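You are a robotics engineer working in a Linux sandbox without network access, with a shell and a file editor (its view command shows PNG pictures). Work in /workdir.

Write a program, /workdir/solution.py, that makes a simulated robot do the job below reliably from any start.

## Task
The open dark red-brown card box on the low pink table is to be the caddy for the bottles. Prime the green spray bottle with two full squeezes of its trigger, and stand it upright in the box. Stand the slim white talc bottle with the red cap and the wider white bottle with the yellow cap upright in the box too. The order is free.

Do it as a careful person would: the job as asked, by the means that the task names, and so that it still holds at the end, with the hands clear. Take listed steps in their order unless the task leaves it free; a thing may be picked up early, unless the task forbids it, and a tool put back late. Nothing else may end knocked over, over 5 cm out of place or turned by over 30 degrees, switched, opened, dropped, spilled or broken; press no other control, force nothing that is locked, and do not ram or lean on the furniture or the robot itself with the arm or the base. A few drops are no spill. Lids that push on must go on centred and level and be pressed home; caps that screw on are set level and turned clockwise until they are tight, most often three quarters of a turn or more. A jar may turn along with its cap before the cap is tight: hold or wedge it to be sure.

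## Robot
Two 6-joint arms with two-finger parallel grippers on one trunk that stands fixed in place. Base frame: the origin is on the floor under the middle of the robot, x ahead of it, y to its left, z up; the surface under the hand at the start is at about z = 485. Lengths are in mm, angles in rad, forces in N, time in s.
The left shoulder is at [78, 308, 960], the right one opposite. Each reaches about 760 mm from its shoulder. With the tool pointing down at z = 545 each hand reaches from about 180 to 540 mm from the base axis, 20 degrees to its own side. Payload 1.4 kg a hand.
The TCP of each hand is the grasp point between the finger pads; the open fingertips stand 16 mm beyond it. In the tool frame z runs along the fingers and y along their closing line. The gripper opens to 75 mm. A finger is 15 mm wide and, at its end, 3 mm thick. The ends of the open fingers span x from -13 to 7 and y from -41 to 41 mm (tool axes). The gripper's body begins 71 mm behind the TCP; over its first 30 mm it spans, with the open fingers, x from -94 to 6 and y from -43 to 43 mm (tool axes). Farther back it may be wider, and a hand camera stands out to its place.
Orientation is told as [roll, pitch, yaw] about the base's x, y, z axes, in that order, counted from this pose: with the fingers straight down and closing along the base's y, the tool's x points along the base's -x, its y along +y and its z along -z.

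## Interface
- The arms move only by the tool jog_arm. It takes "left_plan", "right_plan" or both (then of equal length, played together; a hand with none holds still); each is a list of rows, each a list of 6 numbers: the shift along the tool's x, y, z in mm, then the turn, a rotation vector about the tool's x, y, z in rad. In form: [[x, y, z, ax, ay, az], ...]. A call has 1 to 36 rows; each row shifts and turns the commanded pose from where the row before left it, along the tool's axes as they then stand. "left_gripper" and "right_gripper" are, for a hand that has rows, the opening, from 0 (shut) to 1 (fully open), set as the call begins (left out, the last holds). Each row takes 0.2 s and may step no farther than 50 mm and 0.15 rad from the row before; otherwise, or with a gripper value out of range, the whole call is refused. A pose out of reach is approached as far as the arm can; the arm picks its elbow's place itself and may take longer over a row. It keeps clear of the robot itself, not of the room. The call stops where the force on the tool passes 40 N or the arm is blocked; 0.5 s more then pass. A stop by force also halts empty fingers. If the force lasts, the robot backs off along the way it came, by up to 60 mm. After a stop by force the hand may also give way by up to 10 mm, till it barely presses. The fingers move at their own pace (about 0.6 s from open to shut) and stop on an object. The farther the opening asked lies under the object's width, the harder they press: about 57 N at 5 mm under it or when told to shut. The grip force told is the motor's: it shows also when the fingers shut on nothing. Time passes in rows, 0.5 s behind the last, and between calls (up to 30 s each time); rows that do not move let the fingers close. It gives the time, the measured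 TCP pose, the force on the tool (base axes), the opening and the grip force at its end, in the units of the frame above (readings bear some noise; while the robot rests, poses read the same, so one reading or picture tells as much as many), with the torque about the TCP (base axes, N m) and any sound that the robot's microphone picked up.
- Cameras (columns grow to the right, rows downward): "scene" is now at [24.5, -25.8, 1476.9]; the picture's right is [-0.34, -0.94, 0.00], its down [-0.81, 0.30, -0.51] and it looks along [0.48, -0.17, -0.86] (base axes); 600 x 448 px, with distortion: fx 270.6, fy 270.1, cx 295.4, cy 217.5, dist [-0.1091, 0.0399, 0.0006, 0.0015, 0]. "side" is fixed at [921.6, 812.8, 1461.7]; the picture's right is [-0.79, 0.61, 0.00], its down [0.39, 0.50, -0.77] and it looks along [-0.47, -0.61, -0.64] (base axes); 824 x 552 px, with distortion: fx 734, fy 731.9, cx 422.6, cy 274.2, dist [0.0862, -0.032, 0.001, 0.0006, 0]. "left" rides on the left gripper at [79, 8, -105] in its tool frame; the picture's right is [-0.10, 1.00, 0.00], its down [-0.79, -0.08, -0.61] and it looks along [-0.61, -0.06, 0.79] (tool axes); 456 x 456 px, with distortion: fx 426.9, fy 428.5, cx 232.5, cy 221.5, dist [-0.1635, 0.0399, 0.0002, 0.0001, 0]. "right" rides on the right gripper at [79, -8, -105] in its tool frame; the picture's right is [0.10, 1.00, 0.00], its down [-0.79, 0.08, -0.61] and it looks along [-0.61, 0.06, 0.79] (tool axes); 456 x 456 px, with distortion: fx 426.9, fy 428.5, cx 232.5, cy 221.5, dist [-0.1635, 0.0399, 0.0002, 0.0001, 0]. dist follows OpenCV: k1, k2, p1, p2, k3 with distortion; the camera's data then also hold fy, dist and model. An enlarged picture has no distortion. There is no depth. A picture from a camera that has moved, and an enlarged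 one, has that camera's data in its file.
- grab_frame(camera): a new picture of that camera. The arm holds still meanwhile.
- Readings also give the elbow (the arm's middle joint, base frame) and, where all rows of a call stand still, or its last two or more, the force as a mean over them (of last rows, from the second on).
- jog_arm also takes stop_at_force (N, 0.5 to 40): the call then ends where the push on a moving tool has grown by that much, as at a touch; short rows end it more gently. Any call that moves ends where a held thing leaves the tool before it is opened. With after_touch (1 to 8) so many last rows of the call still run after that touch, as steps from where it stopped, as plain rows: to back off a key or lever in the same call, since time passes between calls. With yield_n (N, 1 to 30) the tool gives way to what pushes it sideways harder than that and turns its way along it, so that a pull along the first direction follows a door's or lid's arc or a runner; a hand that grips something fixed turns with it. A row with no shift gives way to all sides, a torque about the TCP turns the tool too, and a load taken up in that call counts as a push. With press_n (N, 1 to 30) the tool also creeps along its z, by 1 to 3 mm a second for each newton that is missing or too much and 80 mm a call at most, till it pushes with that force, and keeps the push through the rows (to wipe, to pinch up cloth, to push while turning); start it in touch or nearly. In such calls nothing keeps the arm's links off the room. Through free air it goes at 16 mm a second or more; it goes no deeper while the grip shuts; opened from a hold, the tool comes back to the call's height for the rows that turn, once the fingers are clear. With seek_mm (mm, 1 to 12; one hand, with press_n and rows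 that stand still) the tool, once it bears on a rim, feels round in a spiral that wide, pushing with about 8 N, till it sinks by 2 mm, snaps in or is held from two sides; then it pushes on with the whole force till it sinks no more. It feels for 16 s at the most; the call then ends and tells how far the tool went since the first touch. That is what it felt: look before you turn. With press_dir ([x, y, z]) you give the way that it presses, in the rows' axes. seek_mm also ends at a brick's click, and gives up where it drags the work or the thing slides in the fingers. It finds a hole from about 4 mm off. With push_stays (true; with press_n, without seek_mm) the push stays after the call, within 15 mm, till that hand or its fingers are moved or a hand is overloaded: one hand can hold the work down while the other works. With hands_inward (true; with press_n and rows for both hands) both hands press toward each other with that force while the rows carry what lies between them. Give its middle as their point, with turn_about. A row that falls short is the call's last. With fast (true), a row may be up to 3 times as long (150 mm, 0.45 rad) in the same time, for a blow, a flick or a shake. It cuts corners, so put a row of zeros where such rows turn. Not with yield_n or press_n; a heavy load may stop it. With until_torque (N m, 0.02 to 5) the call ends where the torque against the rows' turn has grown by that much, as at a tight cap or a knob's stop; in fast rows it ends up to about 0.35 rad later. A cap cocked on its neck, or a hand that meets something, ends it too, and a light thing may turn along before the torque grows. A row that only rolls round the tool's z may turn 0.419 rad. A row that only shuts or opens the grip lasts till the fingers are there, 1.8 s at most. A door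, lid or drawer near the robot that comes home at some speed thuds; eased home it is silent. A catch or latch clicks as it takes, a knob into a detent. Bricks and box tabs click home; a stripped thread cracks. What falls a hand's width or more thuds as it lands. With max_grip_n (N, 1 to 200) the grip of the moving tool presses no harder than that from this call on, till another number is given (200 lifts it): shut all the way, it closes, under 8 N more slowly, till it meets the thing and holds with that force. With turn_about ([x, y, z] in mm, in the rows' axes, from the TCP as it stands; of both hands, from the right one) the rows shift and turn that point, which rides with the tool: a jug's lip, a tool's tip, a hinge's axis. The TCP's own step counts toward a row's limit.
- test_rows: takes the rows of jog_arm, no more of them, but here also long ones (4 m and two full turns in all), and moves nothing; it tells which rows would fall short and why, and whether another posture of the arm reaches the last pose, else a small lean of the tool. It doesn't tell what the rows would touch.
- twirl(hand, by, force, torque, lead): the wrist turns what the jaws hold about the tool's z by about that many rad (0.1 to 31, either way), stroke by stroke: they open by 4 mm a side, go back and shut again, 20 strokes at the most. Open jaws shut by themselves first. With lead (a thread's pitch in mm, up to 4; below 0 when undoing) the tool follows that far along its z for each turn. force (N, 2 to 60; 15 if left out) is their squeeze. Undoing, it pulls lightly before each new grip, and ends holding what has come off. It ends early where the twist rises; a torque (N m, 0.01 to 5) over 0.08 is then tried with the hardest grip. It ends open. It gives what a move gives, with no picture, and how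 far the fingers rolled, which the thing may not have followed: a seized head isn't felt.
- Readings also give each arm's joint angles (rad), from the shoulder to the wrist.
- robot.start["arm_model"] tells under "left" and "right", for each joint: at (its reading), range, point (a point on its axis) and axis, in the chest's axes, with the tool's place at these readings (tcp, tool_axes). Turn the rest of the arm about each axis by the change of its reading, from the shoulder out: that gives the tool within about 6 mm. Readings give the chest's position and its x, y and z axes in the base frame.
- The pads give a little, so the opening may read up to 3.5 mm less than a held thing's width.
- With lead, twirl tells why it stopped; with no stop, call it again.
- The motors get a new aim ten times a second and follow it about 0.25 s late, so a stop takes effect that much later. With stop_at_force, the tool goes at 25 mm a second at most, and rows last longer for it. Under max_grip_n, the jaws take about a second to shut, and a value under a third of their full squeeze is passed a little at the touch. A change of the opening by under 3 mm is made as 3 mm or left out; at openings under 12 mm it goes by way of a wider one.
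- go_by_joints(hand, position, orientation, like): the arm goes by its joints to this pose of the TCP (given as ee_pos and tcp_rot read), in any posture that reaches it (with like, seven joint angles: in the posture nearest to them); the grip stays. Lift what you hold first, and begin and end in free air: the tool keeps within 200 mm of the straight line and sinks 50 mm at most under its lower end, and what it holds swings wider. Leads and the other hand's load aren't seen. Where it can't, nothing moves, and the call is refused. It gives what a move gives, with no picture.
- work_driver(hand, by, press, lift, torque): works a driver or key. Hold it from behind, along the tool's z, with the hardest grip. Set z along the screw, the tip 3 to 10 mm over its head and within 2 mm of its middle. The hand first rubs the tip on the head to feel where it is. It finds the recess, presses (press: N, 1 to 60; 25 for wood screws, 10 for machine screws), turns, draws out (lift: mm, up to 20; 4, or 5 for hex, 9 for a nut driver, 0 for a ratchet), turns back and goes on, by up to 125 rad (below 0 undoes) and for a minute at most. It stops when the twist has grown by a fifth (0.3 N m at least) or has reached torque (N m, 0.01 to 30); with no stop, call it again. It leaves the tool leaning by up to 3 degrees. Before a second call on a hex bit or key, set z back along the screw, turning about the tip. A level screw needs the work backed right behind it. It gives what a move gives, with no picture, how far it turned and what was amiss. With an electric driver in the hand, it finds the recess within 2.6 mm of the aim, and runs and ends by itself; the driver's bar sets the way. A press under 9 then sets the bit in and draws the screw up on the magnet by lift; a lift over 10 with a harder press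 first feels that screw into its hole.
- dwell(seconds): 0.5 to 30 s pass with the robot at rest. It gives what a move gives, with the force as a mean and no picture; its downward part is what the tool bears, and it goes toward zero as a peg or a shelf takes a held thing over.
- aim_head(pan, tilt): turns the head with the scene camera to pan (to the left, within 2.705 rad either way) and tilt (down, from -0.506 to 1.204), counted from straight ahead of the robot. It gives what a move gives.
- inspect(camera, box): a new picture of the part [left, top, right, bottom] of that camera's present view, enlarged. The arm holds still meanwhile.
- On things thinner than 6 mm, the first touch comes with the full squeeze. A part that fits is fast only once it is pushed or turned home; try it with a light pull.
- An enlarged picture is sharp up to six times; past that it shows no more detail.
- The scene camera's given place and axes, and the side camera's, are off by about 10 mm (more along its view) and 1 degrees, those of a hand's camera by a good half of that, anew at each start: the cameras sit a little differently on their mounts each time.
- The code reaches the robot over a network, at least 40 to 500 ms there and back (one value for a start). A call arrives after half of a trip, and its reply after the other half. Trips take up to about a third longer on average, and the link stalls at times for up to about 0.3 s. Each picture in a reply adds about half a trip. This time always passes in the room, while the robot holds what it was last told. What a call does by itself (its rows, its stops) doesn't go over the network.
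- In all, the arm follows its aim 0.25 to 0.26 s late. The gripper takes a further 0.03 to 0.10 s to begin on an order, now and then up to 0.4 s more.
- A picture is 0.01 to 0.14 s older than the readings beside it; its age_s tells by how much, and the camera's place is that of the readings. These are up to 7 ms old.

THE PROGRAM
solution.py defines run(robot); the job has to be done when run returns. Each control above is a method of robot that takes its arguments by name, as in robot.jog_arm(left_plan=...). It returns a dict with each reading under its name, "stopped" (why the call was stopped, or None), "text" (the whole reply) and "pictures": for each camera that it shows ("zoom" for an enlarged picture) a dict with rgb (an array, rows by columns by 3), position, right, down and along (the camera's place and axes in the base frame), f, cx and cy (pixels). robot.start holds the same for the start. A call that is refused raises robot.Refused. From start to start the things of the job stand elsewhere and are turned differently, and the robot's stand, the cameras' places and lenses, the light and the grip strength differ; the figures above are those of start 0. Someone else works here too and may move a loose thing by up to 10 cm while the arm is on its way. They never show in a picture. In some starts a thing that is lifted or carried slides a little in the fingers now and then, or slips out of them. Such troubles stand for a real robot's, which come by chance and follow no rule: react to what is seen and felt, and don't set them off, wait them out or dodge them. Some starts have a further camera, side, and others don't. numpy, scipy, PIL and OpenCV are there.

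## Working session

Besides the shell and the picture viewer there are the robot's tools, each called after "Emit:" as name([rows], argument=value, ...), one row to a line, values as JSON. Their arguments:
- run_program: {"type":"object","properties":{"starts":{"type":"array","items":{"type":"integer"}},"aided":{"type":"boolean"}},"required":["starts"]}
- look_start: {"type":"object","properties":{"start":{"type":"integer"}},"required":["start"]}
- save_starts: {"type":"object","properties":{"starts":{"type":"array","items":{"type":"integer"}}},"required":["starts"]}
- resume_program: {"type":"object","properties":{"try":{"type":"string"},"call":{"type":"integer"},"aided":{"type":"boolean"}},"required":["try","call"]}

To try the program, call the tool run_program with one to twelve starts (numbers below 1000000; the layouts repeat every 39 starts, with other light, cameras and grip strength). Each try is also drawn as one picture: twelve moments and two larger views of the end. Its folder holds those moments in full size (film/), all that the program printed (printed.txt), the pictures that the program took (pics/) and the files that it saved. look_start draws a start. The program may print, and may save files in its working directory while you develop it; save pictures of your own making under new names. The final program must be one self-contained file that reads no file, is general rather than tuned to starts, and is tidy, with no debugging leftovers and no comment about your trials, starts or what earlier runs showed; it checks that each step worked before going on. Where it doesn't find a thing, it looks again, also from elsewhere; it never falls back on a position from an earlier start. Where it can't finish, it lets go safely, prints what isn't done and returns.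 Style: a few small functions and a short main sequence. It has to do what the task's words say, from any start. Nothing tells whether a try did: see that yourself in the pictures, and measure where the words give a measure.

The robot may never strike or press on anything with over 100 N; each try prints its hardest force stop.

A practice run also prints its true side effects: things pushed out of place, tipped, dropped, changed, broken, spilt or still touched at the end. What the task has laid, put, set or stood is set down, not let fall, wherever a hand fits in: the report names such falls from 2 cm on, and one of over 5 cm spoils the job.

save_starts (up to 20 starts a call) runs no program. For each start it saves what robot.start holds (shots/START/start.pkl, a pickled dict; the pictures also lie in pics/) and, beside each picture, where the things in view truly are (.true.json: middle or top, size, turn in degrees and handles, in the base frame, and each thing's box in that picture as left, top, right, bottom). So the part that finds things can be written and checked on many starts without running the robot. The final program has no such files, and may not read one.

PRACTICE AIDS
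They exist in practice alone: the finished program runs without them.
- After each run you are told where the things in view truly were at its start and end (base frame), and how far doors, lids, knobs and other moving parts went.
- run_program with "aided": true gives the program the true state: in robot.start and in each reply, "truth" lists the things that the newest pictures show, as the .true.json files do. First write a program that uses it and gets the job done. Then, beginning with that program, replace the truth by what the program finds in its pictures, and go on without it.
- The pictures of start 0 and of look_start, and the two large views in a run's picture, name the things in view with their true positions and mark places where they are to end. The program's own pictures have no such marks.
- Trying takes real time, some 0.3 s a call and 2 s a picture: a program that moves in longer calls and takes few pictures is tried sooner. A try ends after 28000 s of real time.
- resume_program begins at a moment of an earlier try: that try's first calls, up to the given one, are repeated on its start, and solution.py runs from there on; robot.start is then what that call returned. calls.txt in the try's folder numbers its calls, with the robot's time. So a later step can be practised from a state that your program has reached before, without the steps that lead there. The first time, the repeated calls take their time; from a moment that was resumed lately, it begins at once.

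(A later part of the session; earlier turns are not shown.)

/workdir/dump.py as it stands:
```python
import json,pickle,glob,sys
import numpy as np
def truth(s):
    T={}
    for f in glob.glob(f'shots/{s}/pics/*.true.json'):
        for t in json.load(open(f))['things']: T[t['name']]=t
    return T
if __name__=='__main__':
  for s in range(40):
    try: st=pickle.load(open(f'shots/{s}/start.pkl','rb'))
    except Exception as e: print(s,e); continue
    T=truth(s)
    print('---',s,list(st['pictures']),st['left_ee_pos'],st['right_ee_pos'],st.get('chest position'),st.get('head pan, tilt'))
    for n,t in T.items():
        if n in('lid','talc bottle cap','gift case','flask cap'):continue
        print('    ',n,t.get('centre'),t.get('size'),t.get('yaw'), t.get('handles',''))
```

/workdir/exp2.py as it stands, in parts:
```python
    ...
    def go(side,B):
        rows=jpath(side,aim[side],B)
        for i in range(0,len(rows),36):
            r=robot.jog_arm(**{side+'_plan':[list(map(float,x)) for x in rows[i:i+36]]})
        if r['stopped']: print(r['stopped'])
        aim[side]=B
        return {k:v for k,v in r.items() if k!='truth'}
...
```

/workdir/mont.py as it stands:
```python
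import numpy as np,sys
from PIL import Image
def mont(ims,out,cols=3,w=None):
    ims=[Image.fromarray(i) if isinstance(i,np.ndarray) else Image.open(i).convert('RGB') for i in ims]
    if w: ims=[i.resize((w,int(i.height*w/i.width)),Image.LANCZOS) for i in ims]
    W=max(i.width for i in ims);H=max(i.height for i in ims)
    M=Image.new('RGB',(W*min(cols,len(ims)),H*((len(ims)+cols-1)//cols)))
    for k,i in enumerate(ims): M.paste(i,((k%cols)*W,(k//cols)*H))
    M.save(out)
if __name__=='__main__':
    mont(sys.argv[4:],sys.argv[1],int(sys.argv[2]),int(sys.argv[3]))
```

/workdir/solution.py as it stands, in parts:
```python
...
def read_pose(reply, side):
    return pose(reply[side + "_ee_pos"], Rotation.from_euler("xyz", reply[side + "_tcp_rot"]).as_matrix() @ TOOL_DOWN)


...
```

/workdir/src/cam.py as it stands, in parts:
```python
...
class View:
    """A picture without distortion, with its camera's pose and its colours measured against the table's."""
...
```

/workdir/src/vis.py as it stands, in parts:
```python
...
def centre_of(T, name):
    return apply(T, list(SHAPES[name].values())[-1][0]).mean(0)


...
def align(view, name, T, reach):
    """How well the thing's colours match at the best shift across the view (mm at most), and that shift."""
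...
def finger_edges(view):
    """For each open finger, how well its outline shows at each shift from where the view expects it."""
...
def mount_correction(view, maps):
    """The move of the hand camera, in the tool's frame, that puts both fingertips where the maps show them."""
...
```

View /workdir/pics/z.png

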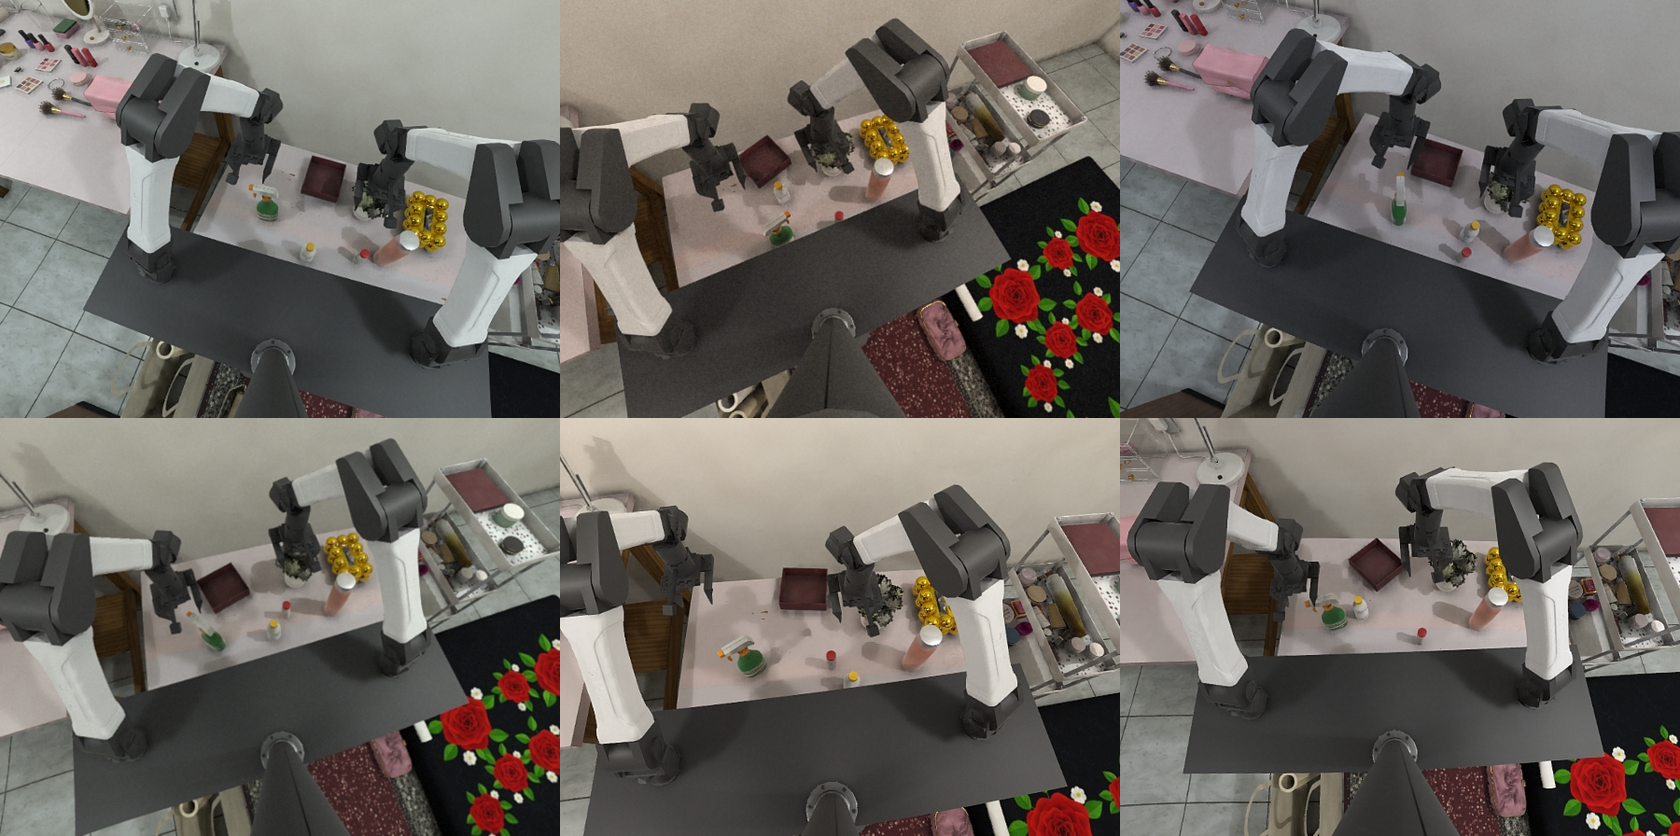

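```bash
cd /workdir && cat > src/kin.py <<'E'
"""Prime the spray bottle and stand it, the talc bottle and the wide bottle upright in the card box.

The head camera maps the table. Each hand's own camera then guides that hand and teaches it how far its readings
are off. Grasps, places and paths are chosen among many candidates by their room and the joints' range.
Lengths are in mm, angles in rad; poses are 4 x 4 matrices, a thing's with its origin in the middle of its foot.
"""
import cv2
import numpy as np
from numpy.linalg import inv, norm
from scipy.optimize import least_squares
from scipy.spatial import ConvexHull
from scipy.spatial.transform import Rotation

TABLE = 485.0
UP = np.array([0.0, 0.0, 1.0])
TOOL_DOWN = np.diag([-1.0, 1.0, -1.0])


class Trouble(Exception):
    """A step didn't work out, and the table has to be looked at again."""


# ---------------------------------------------------------------- poses and the arms' geometry

BASE = {"left": np.array([60.0, 300.0, 960.0]), "right": np.array([60.0, -300.0, 960.0])}
SHOULDER, UPPER, FORE, CRANK, WRIST = 20.0, 264.0, 252.2, 0.2402, 74.0
WRIST_TO_TCP = np.array([44.5, 0.0, 166.0])
LOW = np.array([-2.5, -1.5, 0.5, -1.5, -1.5, -2.02])
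HIGH = np.array([2.5, 2.0, 3.0, 1.5, 1.5, 2.02])


def turn(vector):
    vector = np.asarray(vector, float)
    return Rotation.from_rotvec(vector.reshape(-1, 3)).as_matrix().reshape(vector.shape + (3,))


def about(axis, angle):
    return turn(np.multiply.outer(angle, np.eye(3)["xyz".index(axis)]))


def pose(position=(0, 0, 0), rotation=np.eye(3)):
    position, rotation = np.asarray(position, float), np.asarray(rotation, float)
    T = np.zeros(np.broadcast_shapes(position.shape[:-1], rotation.shape[:-2]) + (4, 4))
    T[..., :3, :3], T[..., :3, 3], T[..., 3, 3] = rotation, position, 1
    return T


def apply(T, points):
    return points @ np.swapaxes(T[..., :3, :3], -1, -2) + T[..., None, :3, 3]


def dot(a, b):
    return (a * b).sum(-1)


def grid(*axes):
    return [values.ravel() for values in np.meshgrid(*axes, indexing="ij")]


def step_between(A, B):
    D = inv(A) @ B
    return np.concatenate([D[..., :3, 3], Rotation.from_matrix(D[..., :3, :3]).as_rotvec()], -1)


def tool_axes(heading, tilt):
    """Fingers closing level and leaning from straight down toward the heading."""
    return about("z", heading) @ about("y", -tilt) @ TOOL_DOWN


def arm_joints(side, q):
    """Where the elbow and the two wrist joints are."""
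    point, points = BASE[side] + about("z", q[..., 0]) @ [SHOULDER, 0, 0], []
    for length, angle in ((UPPER, q[..., 1]), (FORE, q[..., 1:3].sum(-1) - CRANK), (WRIST, q[..., 1:4].sum(-1))):
        point = point + length * np.stack([np.sin(angle) * np.cos(q[..., 0]), np.sin(angle) * np.sin(q[..., 0]),
                                           np.cos(angle)], -1)
        points.append(point)
    return points


def forward(side, q):
    R = about("z", q[..., 0]) @ about("y", q[..., 1:4].sum(-1)) @ about("x", -q[..., 4]) @ about("z", q[..., 5])
    return pose(arm_joints(side, q)[-1] + R @ WRIST_TO_TCP, R)


def inverse(side, T):
    """The joint angles for tool poses; the elbow comes out straight where they are out of reach."""
    x, z = T[..., :3, 0], T[..., :3, 2]
    w = T[..., :3, 3] - T[..., :3, :3] @ WRIST_TO_TCP - BASE[side]
    swing = np.arctan2(w[..., 1], w[..., 0])
    out = np.stack([np.cos(swing), np.sin(swing), 0 * swing], -1)
    pitch = np.arctan2(dot(z, out), z[..., 2]) % (2 * np.pi)
    r = dot(w, out) - SHOULDER - WRIST * np.sin(pitch)
    h = w[..., 2] - WRIST * np.cos(pitch)
    bend = np.arccos(np.clip((r * r + h * h - UPPER ** 2 - FORE ** 2) / (2 * UPPER * FORE), -1, 1))
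    lift = np.arctan2(r, h) - np.arctan2(FORE * np.sin(bend), UPPER + FORE * np.cos(bend))
    unrolled = out * np.cos(pitch)[..., None] - UP * np.sin(pitch)[..., None]
    roll = np.arctan2(dot(x, np.cross(z, unrolled)), dot(x, unrolled))
    yaw = np.arcsin(np.clip(dot(z, np.cross(UP, out)), -1, 1))
    return np.stack([swing, lift, bend + CRANK, pitch - lift - bend - CRANK, yaw, roll], -1)


def read_pose(reply, side):
    return pose(reply[side + "_ee_pos"], Rotation.from_euler("xyz", reply[side + "_tcp_rot"]).as_matrix() @ TOOL_DOWN)
E
cat > src/hand.py <<'E'


# ---------------------------------------------------------------- one hand

ERROR_SPREAD = np.diag([0.015, 0.015, 0.02, 0.045, 0.045, 0.045, 15, 15, 5]) ** 2
ERROR_DRIFT = np.diag([0.002, 0.003, 0.004, 0.008, 0.008, 0.008, 1.5, 1.5, 1.5]) ** 2
BRISK, SLOW = 40, 14


class Hand:
    """One arm with its gripper and camera. Its error is six joint offsets and a shift, learnt from the pictures."""

    def __init__(self, robot, side):
        self.robot, self.side = robot, side
        self.reading, self.gap = read_pose(robot.start, side), robot.start[side + "_finger_gap"]
        self.error, self.doubt = np.zeros(9), ERROR_SPREAD
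        self.camera = inv(self.reading) @ View(robot.start["pictures"][side]).pose
        self.finger_maps, self.mount = 0, np.eye(4)
        self.load, self.hold = None, None
        self.rest = pose([330, 1.4 * BASE[side][1], 920], TOOL_DOWN)

    def joints(self, T):
        return inverse(self.side, pose(-self.error[6:]) @ T) - self.error[:6]

    def tool(self, q, change=0):
        error = self.error + change
        return pose(error[6:]) @ forward(self.side, q + error[:6])

    @property
    def q(self):
        return inverse(self.side, self.reading)

    @property
    def pose(self):
        return self.tool(self.q)

    def jog(self, rows, **options):
        for first in range(0, len(rows), 36):
            reply = self.robot.jog_arm(**{self.side + "_plan": np.array(rows)[first:first + 36].tolist()}, **options)
            self.reading, self.gap = read_pose(reply, self.side), reply[self.side + "_finger_gap"]
            if reply["stopped"]:
                raise Trouble(f"the {self.side} arm was stopped: {reply['stopped']}")

    def grip(self, opening, force=200):
        self.jog(np.zeros((7, 6)), max_grip_n=force, **{self.side + "_gripper": opening})

    def line(self, A, B):
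        """Joint angles along the straight way between two poses, as far as the joints go."""
        share = np.linspace(0, 1, 150)[:, None] * step_between(A, B)
        return self.joints(A @ pose(share[:, :3], turn(share[:, 3:]))).clip(LOW, HIGH)

    def follow(self, path, pace):
        """Run along a path of joint angles, easing in and out, at up to pace mm a row."""
        poses = forward(self.side, np.vstack([self.q, path]))
        steps = step_between(poses[:-1], poses[1:])
        effort = np.r_[0, np.maximum(norm(steps[:, :3], axis=1), 330 * norm(steps[:, 3:], axis=1)).cumsum()] / pace
        eased = effort[-1] * (1 - np.cos(np.linspace(0, np.pi, int(1.6 * effort[-1]) + 2))) / 2
        poses = forward(self.side, np.stack([np.interp(eased, effort, q) for q in np.vstack([self.q, path]).T], 1))
        self.jog(step_between(poses[:-1], poses[1:]))

    def slide(self, goal, within=2.0, pace=SLOW):
        """Go straight to the goal, then make up for what the soft joints fall short of it."""
        goal = self.tool(self.joints(goal).clip(LOW, HIGH))
        for _ in range(4):
            miss = step_between(self.pose, goal)
            if max(norm(miss[:3]), 100 * norm(miss[3:])) < within:
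                break
            self.follow(self.line(self.pose, goal), pace)

    def view(self):
        """A picture from the hand's camera, whose seat is checked against the open fingertips in it."""
        view = View(self.robot.grab_frame(camera=self.side)["pictures"][self.side])
        self.reading, view.pose = view.pose @ inv(self.camera), self.camera
        if self.gap > 73:
            self.finger_maps = self.finger_maps + finger_edges(view)
            self.mount = mount_correction(view, self.finger_maps)
        view.pose = self.pose @ self.mount @ self.camera
        return view

    def sight(self, name, T):
        """Look at a thing that is expected at T, learn the arm's error from it and give its pose."""
        view, centre, before = self.view(), centre_of(T, name), self.pose
        carried = inv(before) @ pose(centre)
        effect = np.stack([step_between(self.tool(self.q, change) @ carried, pose(centre)) / 1e-4
                           for change in 1e-4 * np.eye(9)], 1)
        doubt = self.doubt + ERROR_DRIFT
        own = np.diag([5, 5, 1, 0.003, 0.003, 0.04 if name in YAW_SEEDS else 0.001]) ** 2
        spread = effect @ doubt @ effect.T + own
        T, move, left, quality = fit(view, name, T, spread, align(view, name, T, 90)[1])
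        if quality < LEAST_MATCH[name] or move @ inv(spread) @ move > 30:
            raise Trouble(f"the {self.side} hand doesn't see the {TITLES[name]} where it was")
        gain = doubt @ effect.T @ inv(spread)
        self.error, self.doubt = self.error + gain @ move, doubt - gain @ (spread - left) @ gain.T
        return resting(self.pose @ inv(before) @ T, name)
E
cat > src/plan.py <<'E'


# ---------------------------------------------------------------- choosing grasps, places and paths

# Upright prisms with rounded corners: middle x and z, half sizes, corner radius.
BULK = {
    "talc": [(0, 55, 0, 0, 55, 15)],
    "wide": [(0, 52, 0, 0, 52, 24), (0, 120, 0, 0, 16, 14)],
    "spray": [(0, 60, 14.5, 0, 60, 26), (-8, 170, 36, 0, 55, 14)],
    "box": [(0, 25, 75, 82.5, 25, 0)],
    "flask": [(0, 117, 0, 0, 117, 41)],
    "posy": [(0, 165, 0, 0, 58, 90), (0, 55, 0, 0, 55, 55)],
    "trunk": [(0, 860, 150, 420, 33, 0), (0, 420, 0, 0, 420, 80)],
    "other arm": [(-100, 200, 120, 0, 220, 110)],
}
# Balls (x, y, z, radius) that cover the open hand, and each bottle.
HAND_BALLS = np.array([(x, side * y, z, r) for side in (1, -1) for x, y, z, r in (
    (0, 39, 10, 6), (-4, 39, -4, 9), (-2, 42, -24, 9), (-26, 41, -22, 9), (-4, 49, -48, 11), (-30, 48, -46, 12),
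    (-58, 43, -48, 11), (-82, 34, -74, 16), (-45, 46, -78, 19), (-10, 46, -76, 17))] + [
    (-80, 0, -87, 16), (-10, 0, -87, 16), (-44, 0, -112, 40), (-44, 0, -166, 44), (15, 0, -128, 22),
    (52, 0, -125, 22), (88, 0, -116, 30)], float)
BALLS = {"talc": np.array([(0, 0, z, 16) for z in (14, 40, 66)], float),
         "wide": np.array([(0, 0, z, 26) for z in (22, 55)], float),
         "spray": np.array([(x, 0, z, 28) for x in (-15, 15) for z in (24, 70)] + [(0, 0, 125, 24), (-44, 0, 185, 20)], float)}
BOX_INSIDE, BOX_FLOOR, BOX_RIM = np.array([72.0, 79.5]), 4.0, 50.0
STAND_OFF = 110
TOO_DEAR = 40


def distance_to(name, T, points):
    local = apply(inv(T), points)
    gaps = []
    for x, z, *half, radius in BULK[name]:
        off = np.abs(local - [x, 0, z]) - half
        gaps.append(np.maximum(norm(np.maximum(off[..., :2], 0), axis=-1) - radius, off[..., 2]))
    return np.min(gaps, 0)


def penalty(margin, ample):
    return (ample / np.maximum(margin, ample / 100)) ** 2


def grasp_poses(point, headings, tilts):
    """Tool poses in a thing's frame that put the pads on the point."""
    heading, tilt = grid(np.radians(headings), np.radians(tilts))
    return pose(point, tool_axes(heading, tilt)) @ pose([5, 0, 1])


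TILTS = np.arange(-60, 76, 15)
GRASPS = {"talc": grasp_poses((0, 0, 86), [0], TILTS), "wide": grasp_poses((0, 0, 79), [0], TILTS),
          "spray": grasp_poses((0, 0, 210), [0, 180], TILTS)}
SPINS = {name: pose(rotation=about("z", np.radians(np.arange(0, 360, step))))
         for name, step in (("talc", 15), ("wide", 15), ("spray", 360))}
PINCHES = np.concatenate([grasp_poses((-14.5, 0, 160), [90, -90], [78, 90]),
                          grasp_poses((-14.5, 0, 163), [90, -90], [-50, -60, -72, -85])]) @ pose([0, 0, -7])


class Planner:
    """Puts a cost on poses of the hands among the things on the table: the less room, the dearer."""

    def __init__(self, hands):
        self.hands, self.things, self.spots = hands, {}, []

    def clearance(self, hand, q, ignore=(), loaded=False):
        """The least gap between the arm and the things, the robot itself or the room beyond where things stood."""
        balls = HAND_BALLS
        if loaded:
            balls = np.vstack([balls, np.c_[apply(hand.hold, BALLS[hand.load][:, :3]), BALLS[hand.load][:, 3]]])
        elbow, wrist, _ = arm_joints(hand.side, q)
        forearm = wrist[:, None] + np.array([[0], [0.25], [0.5]]) * (elbow - wrist)[:, None]
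        points = np.concatenate([apply(hand.tool(q), balls[:, :3]), forearm], 1)
        other = next(other for other in self.hands if other is not hand)
        solids = {**self.things, "trunk": np.eye(4), "other arm": pose(other.rest[:3, 3])}
        fence = ConvexHull([(0, 0), (100, 100), (100, -100)] + self.spots).equations
        inside = 125 - (points[..., :2] @ fence[:, :2].T + fence[:, 2]).max(-1)
        gaps = [points[..., 2] - TABLE, np.maximum(inside, points[..., 2] - TABLE - 320)]
        gaps += [distance_to(name, T, points) for name, T in solids.items() if name not in ignore]
        return (np.min(gaps, 0) - np.r_[balls[:, 3], 42, 38, 38]).min(-1)

    def cost(self, hand, poses, ignore=(), loaded=False):
        q = hand.joints(poses)
        cost = penalty(np.minimum(q - LOW, HIGH - q).min(-1), 0.2) + 0.15 * (q[..., 4:] ** 2).sum(-1)
        able = cost < TOO_DEAR
        cost[able] += penalty(self.clearance(hand, q[able], ignore, loaded), 20)
        return cost

    def approach_cost(self, hand, name, poses):
        """The cost of coming straight to these poses at the named thing."""
        cost = self.cost(hand, poses, [name])
        for back in (STAND_OFF / 2, STAND_OFF):
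            able = cost < TOO_DEAR
            cost[able] = np.maximum(cost[able], self.cost(hand, poses[able] @ pose([0, 0, -back]), [name]))
        return cost

    def grasp_costs(self, name, places):
        """By place, hand, grasp and spin of the thing about its axis."""
        poses = places[:, None, None] @ SPINS[name] @ GRASPS[name][:, None]
        lean = 1.5 * (np.arccos(-GRASPS[name][:, 2, 2]) - 0.3) ** 2
        return np.stack([self.approach_cost(hand, name, poses) for hand in self.hands], 1) + lean[:, None]

    def pinch_costs(self, places):
        """By place of the spray bottle, hand and way to pinch its trigger."""
        return np.stack([self.approach_cost(hand, "spray", places[:, None] @ PINCHES) for hand in self.hands], 1)

    def gaps(self, name, places, others):
        """The least gap between a bottle at each of the places and the other things."""
        points = apply(places, BALLS[name][:, :3])
        gaps = [(distance_to(other, T, points) - BALLS[name][:, 3]).min(-1) for other, T in others.items() if other != name]
        return np.min(gaps + [np.full(len(places), 500.0)], 0)

    def slots(self, name):
        """Places in the box and their costs; the round bottles keep to the corners."""
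        if name == "spray":
            x, y, yaw = grid(np.arange(-40, 41, 8), np.arange(-40, 41, 8), np.radians(np.arange(0, 360, 22.5)))
        else:
            x, y, yaw = grid(*np.outer(BOX_INSIDE - BALLS[name][0, 3] - 13, [-1, 1]), [0])
        places = pose(np.c_[x, y, BOX_FLOOR + 0 * x], about("z", yaw))
        walls = (BOX_INSIDE - np.abs(apply(places, BALLS[name][:2 + (name == "spray"), :3])[..., :2])).min((1, 2))
        places = self.things["box"] @ places
        others = {other: T for other, T in self.things.items() if other != "box"}
        cost = penalty(walls - BALLS[name][0, 3] + 2, 20) + penalty(self.gaps(name, places, others) + 2, 20)
        return places[cost < 12], cost[cost < 12]

    def slots_with_foresight(self, name, later):
        """The slots, each also bearing the cost of the best way to fit the later bottles in."""
        places, total = self.slots(name)
        laid = {name: places}
        for other in later:
            options, cost = self.slots(other)
            if len(options) and len(places):
                total = total[..., None] + cost + self.grasp_costs(other, options).min((1, 2, 3)).clip(0, TOO_DEAR)
                for axis, (first, firsts) in enumerate(laid.items()):
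                    crowding = np.array([penalty(self.gaps(other, options, {first: T}) + 2, 20) for T in firsts])
                    total = total + np.expand_dims(crowding, [a for a in range(len(laid)) if a != axis])
                laid[other] = options
        best = total.min(tuple(range(1, total.ndim)), initial=np.inf)
        return places, best - best.min(initial=np.inf)

    def stations(self, name):
        """Free places on the table, between where things stood, at which a bottle can be taken anew."""
        spots = np.array(self.spots)
        fence = ConvexHull(spots, qhull_options="QJ").equations
        x, y, yaw = grid(*(np.arange(low, high, 35) for low, high in zip(spots.min(0), spots.max(0))),
                         np.radians(np.arange(0, 360, 30 if name == "spray" else 360)))
        places = pose(np.c_[x, y, TABLE + 0 * x], about("z", yaw))
        places = places[((np.c_[x, y] @ fence[:, :2].T + fence[:, 2]).max(1) < -10) & (x > 290)]
        cost = penalty(self.gaps(name, places, self.things), 35)
        return places[cost < 4], cost[cost < 4]

    def route(self, name, later, to_prime):
        """The cheapest way to get a bottle on: cost, hand, grasp pose, and the station, or None for the box."""
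        here = self.grasp_costs(name, self.things[name][None])[0]
        slots, slot_cost = self.slots_with_foresight(name, later)
        into_box = (self.grasp_costs(name, slots).min(-1) + slot_cost[:, None, None]).min(0, initial=1e4)
        total, station = here + into_box[..., None] + 1e4 * to_prime, None
        if total.min() > 12:
            places, cost = self.stations(name)
            there = self.grasp_costs(name, places).min(-1)
            cost = cost + (there + into_box).min((1, 2)) + (self.pinch_costs(places).min((1, 2)) if to_prime else 0)
            relay = here + (there + cost[:, None, None])[..., None] + 3
            if relay.min(initial=np.inf) < total.min():
                best = np.argmin(relay.min((1, 2, 3)))
                total, station = relay[best], places[best]
        hand, grasp, spin = np.unravel_index(np.argmin(total), total.shape)
        return total.min(), self.hands[hand], SPINS[name][spin] @ GRASPS[name][grasp], station
E
cat > t_plan.py <<'E'
import sys,time
exec(''.join(open(f'src/{n}.py').read() for n in('kin','cam','vis','hand','plan')))
import pickle
from dump import truth
np.set_printoptions(suppress=True,linewidth=200,precision=1)
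NAMES={'talc':'talc bottle','wide':'micellar water bottle','box':'keepsake box','spray':'water spray bottle','flask':'vacuum flask','posy':'white silk posy'}
def tpose(T,n):
    if NAMES[n] not in T: return tpose(T,'posy')@pose([-99,167,0])
    t=T[NAMES[n]];P=pose([*t['centre'][:2],TABLE],turn(UP*np.radians(t['yaw'])))
    return P@pose([8.3,0,0]) if n=='spray' else P
class R: start=pickle.load(open('shots/0/start.pkl','rb'))
hands=[Hand(R,s) for s in BASE]
def desc(h,T):
    return '%s t%.0f h%.0f'%(h.side[0],np.degrees(np.arctan2(-T[2,0],-T[2,2])),np.degrees((np.arctan2(-T[0,1],T[1,1])-np.arctan2(*(T[:3,3]-BASE[h.side])[1::-1])+np.pi)%(2*np.pi)-np.pi))
for s in range(int(sys.argv[1]),int(sys.argv[2])):
    T=truth(s);P=Planner(hands);P.things={n:tpose(T,n) for n in NAMES};P.spots=[tuple(t[:2,3]) for t in P.things.values()]
    todo=['wide','talc','spray'];primed=False;o='%2d'%s;t0=time.time()
    for it in range(7):
        if not todo: break
        n=todo[0]
        if n=='spray' and not primed:
            c=P.pinch_costs(P.things[n][None])[0]
            if c.min()<6:
                h,k=np.unravel_index(c.argmin(),c.shape);primed=True;o+=' |SQ %.1f %s'%(c.min(),desc(hands[h],P.things[n]@PINCHES[k]));continue
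        c,h,G,st=P.route(n,todo[1:],n=='spray' and not primed)
        o+=' |%s %.1f %s'%(n[0],c,desc(h,P.things[n]@G))
        if c>100: break
        if st is not None: P.things[n]=st;o+=' RELAY';continue
        sl,sc=P.slots_with_foresight(n,todo[1:]);own=P.slots(n)[1]
        cc=P.approach_cost(h,n,sl[:,None]@SPINS[n]@G)+sc[:,None];m,j=np.unravel_index(cc.argmin(),cc.shape)
        P.things[n]=sl[m];todo.pop(0);o+='>%s (%.1f)'%(desc(h,sl[m]@SPINS[n][j]@G).split()[2],own[m])
    print(o,'%.0fs'%(time.time()-t0),flush=True)
E
python t_plan.py 0 20 > /tmp/a & python t_plan.py 20 39 >/tmp/b; wait; cat /tmp/a /tmp/b
```

```text
 0 |w 2.2 r t-15 h-64>h-56 (1.8) |t 5.7 r t15 h17>h-58 (1.9) |SQ 3.9 r t78 h38 |s 1.9 r t30 h-52>h-69 (2.5) 2s
 1 |w 8.2 l t45 h-51>h38 (1.8) |t 7.0 l t45 h-73>h31 (1.9) |s 8.4 r t15 h-33 RELAY |SQ 1.3 r t-50 h111 |s 3.5 r t45 h22>h-7 (3.4) 1s
 2 |w 2.5 r t30 h27>h-7 (1.8) |t 2.4 r t15 h-87>h11 (2.0) |s 6.0 l t-15 h-42 RELAY |SQ 0.8 r t-50 h-109 |s 1.0 r t15 h-20>h9 (1.3) 2s
 3 |w 2.5 r t30 h-38>h-16 (1.8) |t 2.4 r t-0 h9>h-100 (2.0) |s 5.4 l t15 h43 RELAY |SQ 0.8 r t-50 h-106 |s 0.9 r t15 h-17>h30 (1.3) 1s
 4 |w 2.0 l t-15 h35>h-61 (1.8) |t 8.8 l t60 h-44>h55 (2.0) |SQ 0.7 l t-50 h-125 |s 1.9 l t-15 h-37>h-112 (1.4) 2s
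 5 |w 3.2 r t30 h-73>h-26 (1.8) |t 2.3 r t30 h-42>h-35 (1.9) |s 6.5 l t15 h52 RELAY |SQ 1.3 r t-50 h-105 |s 1.4 r t30 h-15>h-32 (2.5) 1s
 6 |w 3.0 r t30 h-55>h5 (1.8) |t 2.2 r t-15 h20>h-111 (2.0) |SQ 1.8 r t-50 h108 |s 0.7 r t30 h18>h20 (1.3) 1s
 7 |w 2.5 r t30 h-20>h-22 (1.8) |t 4.4 r t45 h-40>h-52 (2.0) |SQ 0.9 l t78 h49 |s 10001.0 r t15 h86 1s
 8 |w 44.1 r t60 h-24>h-40 (1.8) |t 10023.6 r t-45 h64 0s
 9 |w 3.2 r t-15 h-45>h95 (1.8) |t 2.2 r t-15 h-30>h101 (2.0) |s 6.1 r t15 h13 RELAY |SQ 1.2 r t-50 h-104 |s 1.2 r t30 h-14>h-59 (1.7) 2s
10 |w 5.0 l t45 h29>h-3 (1.9) |t 4.7 l t45 h-6>h6 (1.9) |SQ 3.9 l t78 h30 |s 10002.2 r t45 h65 1s
11 |w 4.9 l t45 h-33>h3 (2.0) |t 6.9 l t45 h-11>h-33 (2.0) |s 8.8 r t30 h42 RELAY |SQ 1.1 r t-50 h112 |s 3.5 r t45 h23>h-6 (3.0) 1s
12 |w 68.3 r t45 h-31>h-24 (1.8) |t 52.5 r t30 h-26>h-79 (2.2) |s 2575.0 l t45 h-77 1s
13 |w 5.0 r t30 h-14>h-27 (1.8) |t 35.7 l t15 h-20 RELAY |t 32.1 r t45 h-14>h-21 (1.9) |s 9.0 l t30 h45 RELAY |SQ 2.4 r t-50 h-101 |s 2.4 r t45 h-11>h-20 (2.5) 2s
14 |w 3.4 r t45 h-10>h-32 (1.8) |t 4.0 r t-15 h-22>h102 (1.9) |s 6.4 r t30 h-5 RELAY |SQ 1.6 r t-50 h112 |s 0.6 r t30 h22>h-25 (1.8) 1s
15 |w 3.2 l t45 h-15>h37 (1.8) |t 2.0 l t30 h25>h42 (2.0) |s 6.3 r t15 h-18 RELAY |SQ 1.2 r t-50 h116 |s 1.2 l t30 h-75>h22 (1.3) 2s
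16 |w 2.9 r t30 h71>h-29 (1.8) |t 11.9 r t-45 h62 RELAY |t 3.4 r t-0 h-70>h-100 (2.0) |s 4.9 r t15 h-59 RELAY |SQ 0.7 r t-50 h-107 |s 0.6 r t15 h-17>h18 (1.3) 2s
17 |w 16.5 r t45 h-55>h-27 (1.8) |t 102.1 r t60 h-69 1s
18 |w 11.0 l t45 h-61>h-15 (1.8) |t 5.9 l t45 h-18>h24 (1.9) |s 10.0 l t-15 h-43 RELAY |SQ 1.2 r t-50 h-113 |s 4.5 r t45 h-23>h9 (2.5) 1s
19 |w 4.5 r t30 h-17>h-14 (1.8) |t 72.6 r t45 h-62>h-52 (2.0) |s 8.4 r t30 h71 RELAY |SQ 1.2 r t-50 h114 |s 3.3 r t45 h24>h-27 (2.7) 1s
20 |w 2.8 l t15 h-50>h-0 (1.8) |t 57.5 r t30 h104>h-15 (2.0) |SQ 0.4 l t-50 h-76 |s 5.5 l t-0 h13 RELAY |s 1.2 l t30 h-43>h36 (1.7) 2s
21 |w 3.6 r t-15 h-57>h105 (1.8) |t 7.8 r t30 h-86>h-53 (2.0) |SQ 2.3 l t-50 h-123 |s 7.8 l t-0 h-33 RELAY |s 1.8 r t30 h-17>h-4 (2.5) 1s
22 |w 60.7 l t45 h2 RELAY |w 49.2 l t60 h-54>h-6 (1.8) |t 61.0 r t30 h-26>h20 (2.0) |s 13.5 l t30 h45 RELAY |SQ 0.8 l t-50 h106 |s 6.8 r t60 h-67>h-33 (2.5) 1s
23 |w 2.1 r t-15 h50>h66 (1.8) |t 1.2 r t-15 h-16>h70 (2.0) |SQ 0.7 l t-50 h-110 |s 5.2 l t-0 h-20 RELAY |s 0.9 r t15 h44>h-68 (1.3) 2s
24 |w 3.4 r t45 h-52>h-33 (1.8) |t 3.3 r t30 h25>h-50 (2.0) |s 6.7 l t15 h-12 RELAY |SQ 0.8 r t-50 h-109 |s 1.0 r t30 h-19>h-26 (1.4) 1s
25 |w 5.4 l t45 h-7>h9 (1.8) |t 49.6 l t30 h-37 RELAY |t 45.2 r t60 h-38>h-58 (2.0) |s 9.6 l t30 h45 RELAY |SQ 0.8 l t-50 h102 |s 4.5 r t45 h-71>h17 (1.7) 1s
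26 |w 6.2 l t60 h-58>h1 (1.8) |t 3.9 l t45 h-32>h23 (2.0) |s 10.2 l t15 h76 RELAY |SQ 2.3 l t-50 h-120 |s 3.9 l t60 h-29>h14 (2.3) 1s
27 |w 3.6 r t45 h29>h-2 (1.8) |t 1.4 l t30 h-34>h9 (2.0) |s 7.8 l t-15 h-56 RELAY |SQ 1.2 r t-50 h-112 |s 2.1 l t45 h57>h-4 (1.3) 1s
28 |w 5.2 l t45 h-70>h2 (1.8) |t 11.2 l t30 h-36 RELAY |t 7.5 r t45 h-14>h-5 (2.0) |SQ 2.9 l t78 h61 |s 103.8 l t15 h-29 1s
29 |w 2.5 l t30 h9>h-4 (1.9) |t 2.4 l t45 h-57>h34 (2.0) |s 10009.2 r t15 h49 1s
30 |w 3.7 r t30 h-20>h-37 (1.8) |t 5.6 r t15 h19>h-75 (2.0) |s 8.9 l t15 h-14 RELAY |SQ 1.1 l t-50 h-114 |s 2.9 r t30 h82>h7 (2.4) 1s
31 |w 3.8 r t30 h-14>h-65 (1.8) |t 8.0 l t45 h-55 RELAY |t 3.1 r t45 h-10>h-58 (2.0) |s 10007.7 r t30 h50 1s
32 |w 8.1 r t45 h13>h-23 (1.8) |t 8.9 r t-30 h-66>h118 (1.9) |SQ 1.1 l t78 h23 |s 10003.4 r t45 h59 1s
33 |w 2.2 r t-15 h-49>h71 (1.9) |t 4.0 l t45 h-28>h-7 (2.0) |s 5.9 r t15 h69 RELAY |SQ 1.1 r t-50 h-100 |s 1.0 r t15 h-10>h-67 (1.7) 2s
34 |w 6.0 r t30 h-25>h-64 (1.9) |t 6.2 r t30 h-80>h-28 (1.9) |SQ 1.0 r t78 h-35 |s 792.9 l t75 h-69 1s
35 |w 3.3 r t45 h-34>h-7 (1.8) |t 2.0 r t15 h-16>h-10 (2.0) |s 6.5 l t30 h37 RELAY |SQ 1.9 r t-50 h-119 |s 0.6 r t30 h-31>h-8 (1.3) 1s
36 |w 6.8 l t30 h81>h1 (1.8) |t 10.0 l t60 h-70>h37 (1.9) |s 9.4 l t-15 h-30 RELAY |SQ 1.4 r t-50 h111 |s 3.6 r t45 h22>h-10 (3.6) 1s
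37 |w 465.6 r t30 h-35 0s
38 |w 3.3 r t30 h-61>h-32 (1.8) |t 4.4 r t-15 h-6>h109 (1.9) |SQ 1.1 r t78 h41 |s 3.2 r t45 h-49>h-38 (2.5) 1s
```

```bash
cd /workdir && cat > t_map.py <<'E'
exec(open('t_plan.py').read().split("for s in range")[0])
from mont import mont
def topdown(P,extra=(),title=''):
    im=np.full((450,450,3),255,np.uint8);k=.45
    px=lambda p:(int(225-p[1]*k),int(420-p[0]*k))
    X,Y=np.meshgrid((420-np.arange(450))/k,(225-np.arange(450))/k,indexing='ij')
    for n,T in {**P.things,'trunk':np.eye(4)}.items():
        for z in (500,560,660,860):
            d=distance_to(n,T,np.c_[X.ravel(),Y.ravel(),np.full(X.size,z)]).reshape(X.shape)
            im[d<0]={'talc':(255,0,0),'wide':(220,200,0),'spray':(0,160,0) if z<600 else (0,90,0),'box':(200,150,150),'flask':(255,150,100),'posy':(150,180,150),'trunk':(200,200,200)}[n]
    for b in BASE.values(): cv2.circle(im,px(b),4,(0,0,0),-1)
    for h,T in extra:
        for p,r in zip(apply(T,HAND_BALLS[:,:3]),HAND_BALLS[:,3]): cv2.circle(im,px(p),int(r*k),(0,0,255),1)
    cv2.putText(im,title,(5,20),0,.6,(0,0,0),1)
    return im
if __name__=='__main__':
  ims=[]
  for s in map(int,sys.argv[1:]):
    T=truth(s);P=Planner(hands);P.things={n:tpose(T,n) for n in NAMES};P.spots=[tuple(t[:2,3]) for t in P.things.values()]
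    print(s)
    for n in('wide','talc','spray'):
        print('  ',n,'pick',P.grasp_costs(n,P.things[n][None])[0].min(-1).clip(0,99).round().astype(int).tolist() if n!='spray' else '')
        sl,c=P.slots(n)
        if n!='spray': print('       slots',P.grasp_costs(n,sl).min((1,2,3)).clip(0,99).round(),P.grasp_costs(n,sl).min((0,3)).clip(0,99).round().astype(int).tolist())
        else: print('       slots',P.grasp_costs(n,sl).min((0,2,3)).round())
    ims.append(topdown(P,title=str(s)))
  mont(ims,'pics/z.png',4)
E
python t_map.py 7 8 12 13 17 19 20 22 25 29 32 37
```

```text
7
   wide pick [[99, 99, 2, 1, 1, 1, 1, 1, 5, 99], [99, 4, 1, 1, 1, 1, 0, 1, 41, 99]]
       slots [2. 3. 2. 8.] [[99, 99, 99, 99, 99, 99, 99, 47, 6, 86], [58, 68, 8, 8, 2, 2, 2, 2, 6, 56]]
   talc pick [[90, 77, 42, 11, 26, 2, 6, 3, 4, 99], [82, 99, 5, 6, 4, 1, 5, 7, 99, 57]]
       slots [ 2.  2.  2. 45.] [[99, 99, 99, 99, 99, 99, 99, 7, 3, 99], [99, 99, 45, 2, 2, 4, 2, 2, 7, 89]]
   spray pick 
       slots [1. 0.]
8
   wide pick [[99, 99, 99, 99, 99, 99, 1, 1, 2, 99], [99, 99, 99, 99, 99, 99, 2, 1, 2, 99]]
       slots [ 7. 99. 56. 99.] [[99, 99, 99, 99, 99, 99, 99, 99, 99, 99], [99, 99, 99, 99, 99, 99, 99, 9, 7, 56]]
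   talc pick [[99, 99, 99, 99, 99, 99, 99, 99, 51, 99], [99, 24, 99, 99, 99, 99, 99, 74, 99, 99]]
       slots [ 2. 99. 37. 99.] [[99, 99, 99, 99, 99, 99, 99, 99, 99, 99], [99, 99, 99, 99, 99, 99, 99, 2, 99, 99]]
   spray pick 
       slots [2. 1.]
12
   wide pick [[76, 2, 2, 3, 3, 1, 1, 1, 2, 70], [99, 99, 99, 99, 99, 99, 1, 1, 2, 99]]
       slots [99. 99. 29. 93.] [[99, 99, 99, 99, 99, 99, 99, 99, 99, 99], [99, 99, 93, 99, 99, 99, 99, 29, 99, 99]]
   talc pick [[99, 99, 99, 99, 99, 99, 1, 1, 2, 99], [99, 99, 32, 6, 6, 1, 1, 1, 2, 99]]
       slots [99. 99.  1. 50.] [[99, 99, 99, 99, 99, 99, 99, 99, 99, 99], [99, 99, 61, 99, 99, 99, 50, 1, 2, 57]]
   spray pick 
       slots [1. 1.]
13
   wide pick [[50, 99, 1, 1, 1, 1, 2, 53, 99, 99], [99, 99, 11, 2, 1, 1, 2, 10, 99, 99]]
       slots [ 2.  2. 99.  2.] [[99, 99, 99, 99, 99, 99, 99, 99, 6, 99], [99, 99, 87, 99, 99, 99, 2, 2, 3, 48]]
   talc pick [[99, 99, 99, 2, 1, 2, 4, 68, 99, 99], [41, 5, 3, 3, 4, 1, 6, 46, 99, 99]]
       slots [ 6.  1. 99.  1.] [[99, 99, 99, 99, 99, 99, 99, 99, 3, 99], [99, 99, 59, 99, 99, 99, 1, 1, 2, 99]]
   spray pick 
       slots [1. 0.]
17
   wide pick [[99, 99, 7, 1, 1, 1, 1, 1, 23, 99], [99, 64, 1, 1, 1, 1, 1, 1, 99, 99]]
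       slots [ 2. 99. 46. 99.] [[99, 99, 99, 99, 99, 99, 99, 99, 99, 99], [99, 99, 99, 99, 99, 99, 40, 2, 46, 99]]
   talc pick [[99, 57, 99, 99, 49, 2, 4, 38, 52, 99], [99, 99, 99, 1, 1, 2, 8, 37, 53, 99]]
       slots [ 1. 11. 84. 99.] [[99, 99, 99, 99, 99, 99, 99, 99, 99, 99], [99, 99, 99, 99, 99, 99, 2, 1, 6, 84]]
   spray pick 
       slots [10000.     1.]
19
   wide pick [[99, 99, 99, 99, 99, 99, 3, 2, 2, 99], [4, 4, 5, 3, 1, 3, 1, 2, 2, 99]]
       slots [99.  3. 77.  2.] [[99, 99, 99, 99, 99, 99, 99, 99, 99, 99], [99, 99, 99, 99, 99, 99, 2, 2, 3, 67]]
   talc pick [[99, 99, 99, 99, 99, 99, 99, 3, 3, 99], [3, 3, 99, 99, 99, 99, 43, 3, 3, 99]]
       slots [99. 19. 52. 42.] [[99, 99, 99, 99, 99, 99, 99, 99, 99, 99], [99, 99, 99, 99, 99, 99, 19, 49, 99, 52]]
   spray pick 
       slots [3. 0.]
20
   wide pick [[2, 1, 0, 0, 0, 0, 1, 2, 39, 99], [99, 99, 99, 1, 1, 1, 1, 16, 99, 99]]
       slots [2. 2. 2. 2.] [[99, 99, 4, 2, 2, 2, 2, 2, 2, 99], [99, 99, 99, 99, 99, 99, 99, 2, 3, 42]]
   talc pick [[99, 99, 99, 99, 99, 99, 99, 99, 99, 99], [99, 99, 99, 99, 99, 99, 55, 62, 99, 99]]
       slots [1. 1. 1. 1.] [[99, 32, 1, 1, 1, 1, 1, 1, 2, 99], [99, 99, 99, 99, 99, 99, 2, 4, 44, 99]]
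   spray pick 
       slots [0. 1.]
22
   wide pick [[99, 99, 99, 93, 20, 30, 1, 4, 99, 99], [99, 99, 99, 99, 99, 99, 5, 6, 99, 99]]
       slots [ 4. 99. 71. 99.] [[99, 99, 99, 99, 99, 99, 99, 99, 4, 99], [99, 99, 99, 99, 99, 99, 99, 99, 99, 71]]
   talc pick [[99, 99, 99, 2, 1, 1, 1, 1, 7, 99], [99, 2, 2, 2, 3, 2, 1, 1, 3, 99]]
       slots [ 2. 99. 60. 99.] [[99, 99, 99, 99, 99, 99, 99, 99, 4, 99], [99, 99, 99, 99, 99, 99, 60, 2, 4, 99]]
   spray pick 
       slots [1. 1.]
25
   wide pick [[99, 54, 1, 1, 0, 0, 0, 1, 68, 99], [99, 99, 2, 1, 1, 0, 1, 1, 99, 99]]
       slots [99.  3. 99.  2.] [[99, 99, 99, 99, 99, 99, 99, 2, 3, 47], [99, 99, 99, 99, 99, 99, 99, 7, 5, 99]]
   talc pick [[31, 5, 1, 1, 99, 36, 1, 1, 2, 99], [99, 99, 2, 1, 99, 42, 99, 99, 99, 99]]
       slots [99.  2. 99.  4.] [[99, 99, 99, 99, 99, 99, 99, 4, 2, 99], [99, 99, 99, 99, 99, 99, 17, 4, 6, 99]]
   spray pick 
       slots [1. 1.]
29
   wide pick [[99, 99, 1, 1, 0, 0, 0, 1, 99, 99], [99, 99, 6, 1, 2, 1, 1, 2, 99, 69]]
       slots [2. 2. 2. 2.] [[99, 99, 2, 2, 3, 2, 2, 2, 2, 99], [99, 11, 4, 4, 99, 4, 2, 2, 3, 99]]
   talc pick [[99, 99, 3, 17, 99, 99, 8, 1, 3, 99], [99, 99, 5, 2, 51, 99, 99, 99, 99, 99]]
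       slots [1. 2. 1. 2.] [[99, 75, 3, 3, 2, 1, 1, 1, 8, 94], [99, 25, 17, 99, 5, 1, 2, 1, 10, 99]]
   spray pick 
       slots [0. 0.]
32
   wide pick [[99, 3, 1, 1, 1, 0, 0, 1, 2, 99], [99, 99, 47, 99, 99, 99, 0, 1, 2, 99]]
       slots [ 4.  4. 83. 99.] [[99, 99, 99, 99, 99, 99, 99, 99, 99, 99], [99, 99, 93, 99, 99, 99, 4, 4, 4, 55]]
   talc pick [[99, 6, 1, 0, 0, 0, 1, 3, 99, 99], [99, 55, 1, 0, 0, 1, 3, 53, 99, 99]]
       slots [ 2.  3. 99. 99.] [[99, 99, 99, 99, 99, 99, 99, 99, 99, 99], [99, 17, 3, 24, 99, 99, 5, 2, 2, 99]]
   spray pick 
       slots [10000.     1.]
37
   wide pick [[99, 99, 99, 1, 1, 1, 1, 5, 40, 99], [99, 58, 5, 4, 99, 15, 1, 4, 57, 99]]
       slots [99. 99. 99. 99.] [[99, 99, 99, 99, 99, 99, 99, 99, 99, 99], [99, 99, 99, 99, 99, 99, 99, 99, 99, 99]]
   talc pick [[99, 99, 65, 3, 1, 1, 1, 61, 66, 99], [99, 99, 7, 1, 1, 1, 1, 99, 62, 99]]
       slots [99. 52. 89. 99.] [[99, 99, 99, 99, 99, 99, 99, 99, 99, 99], [99, 99, 99, 99, 99, 99, 99, 99, 99, 52]]
   spray pick 
       slots [1. 1.]
```

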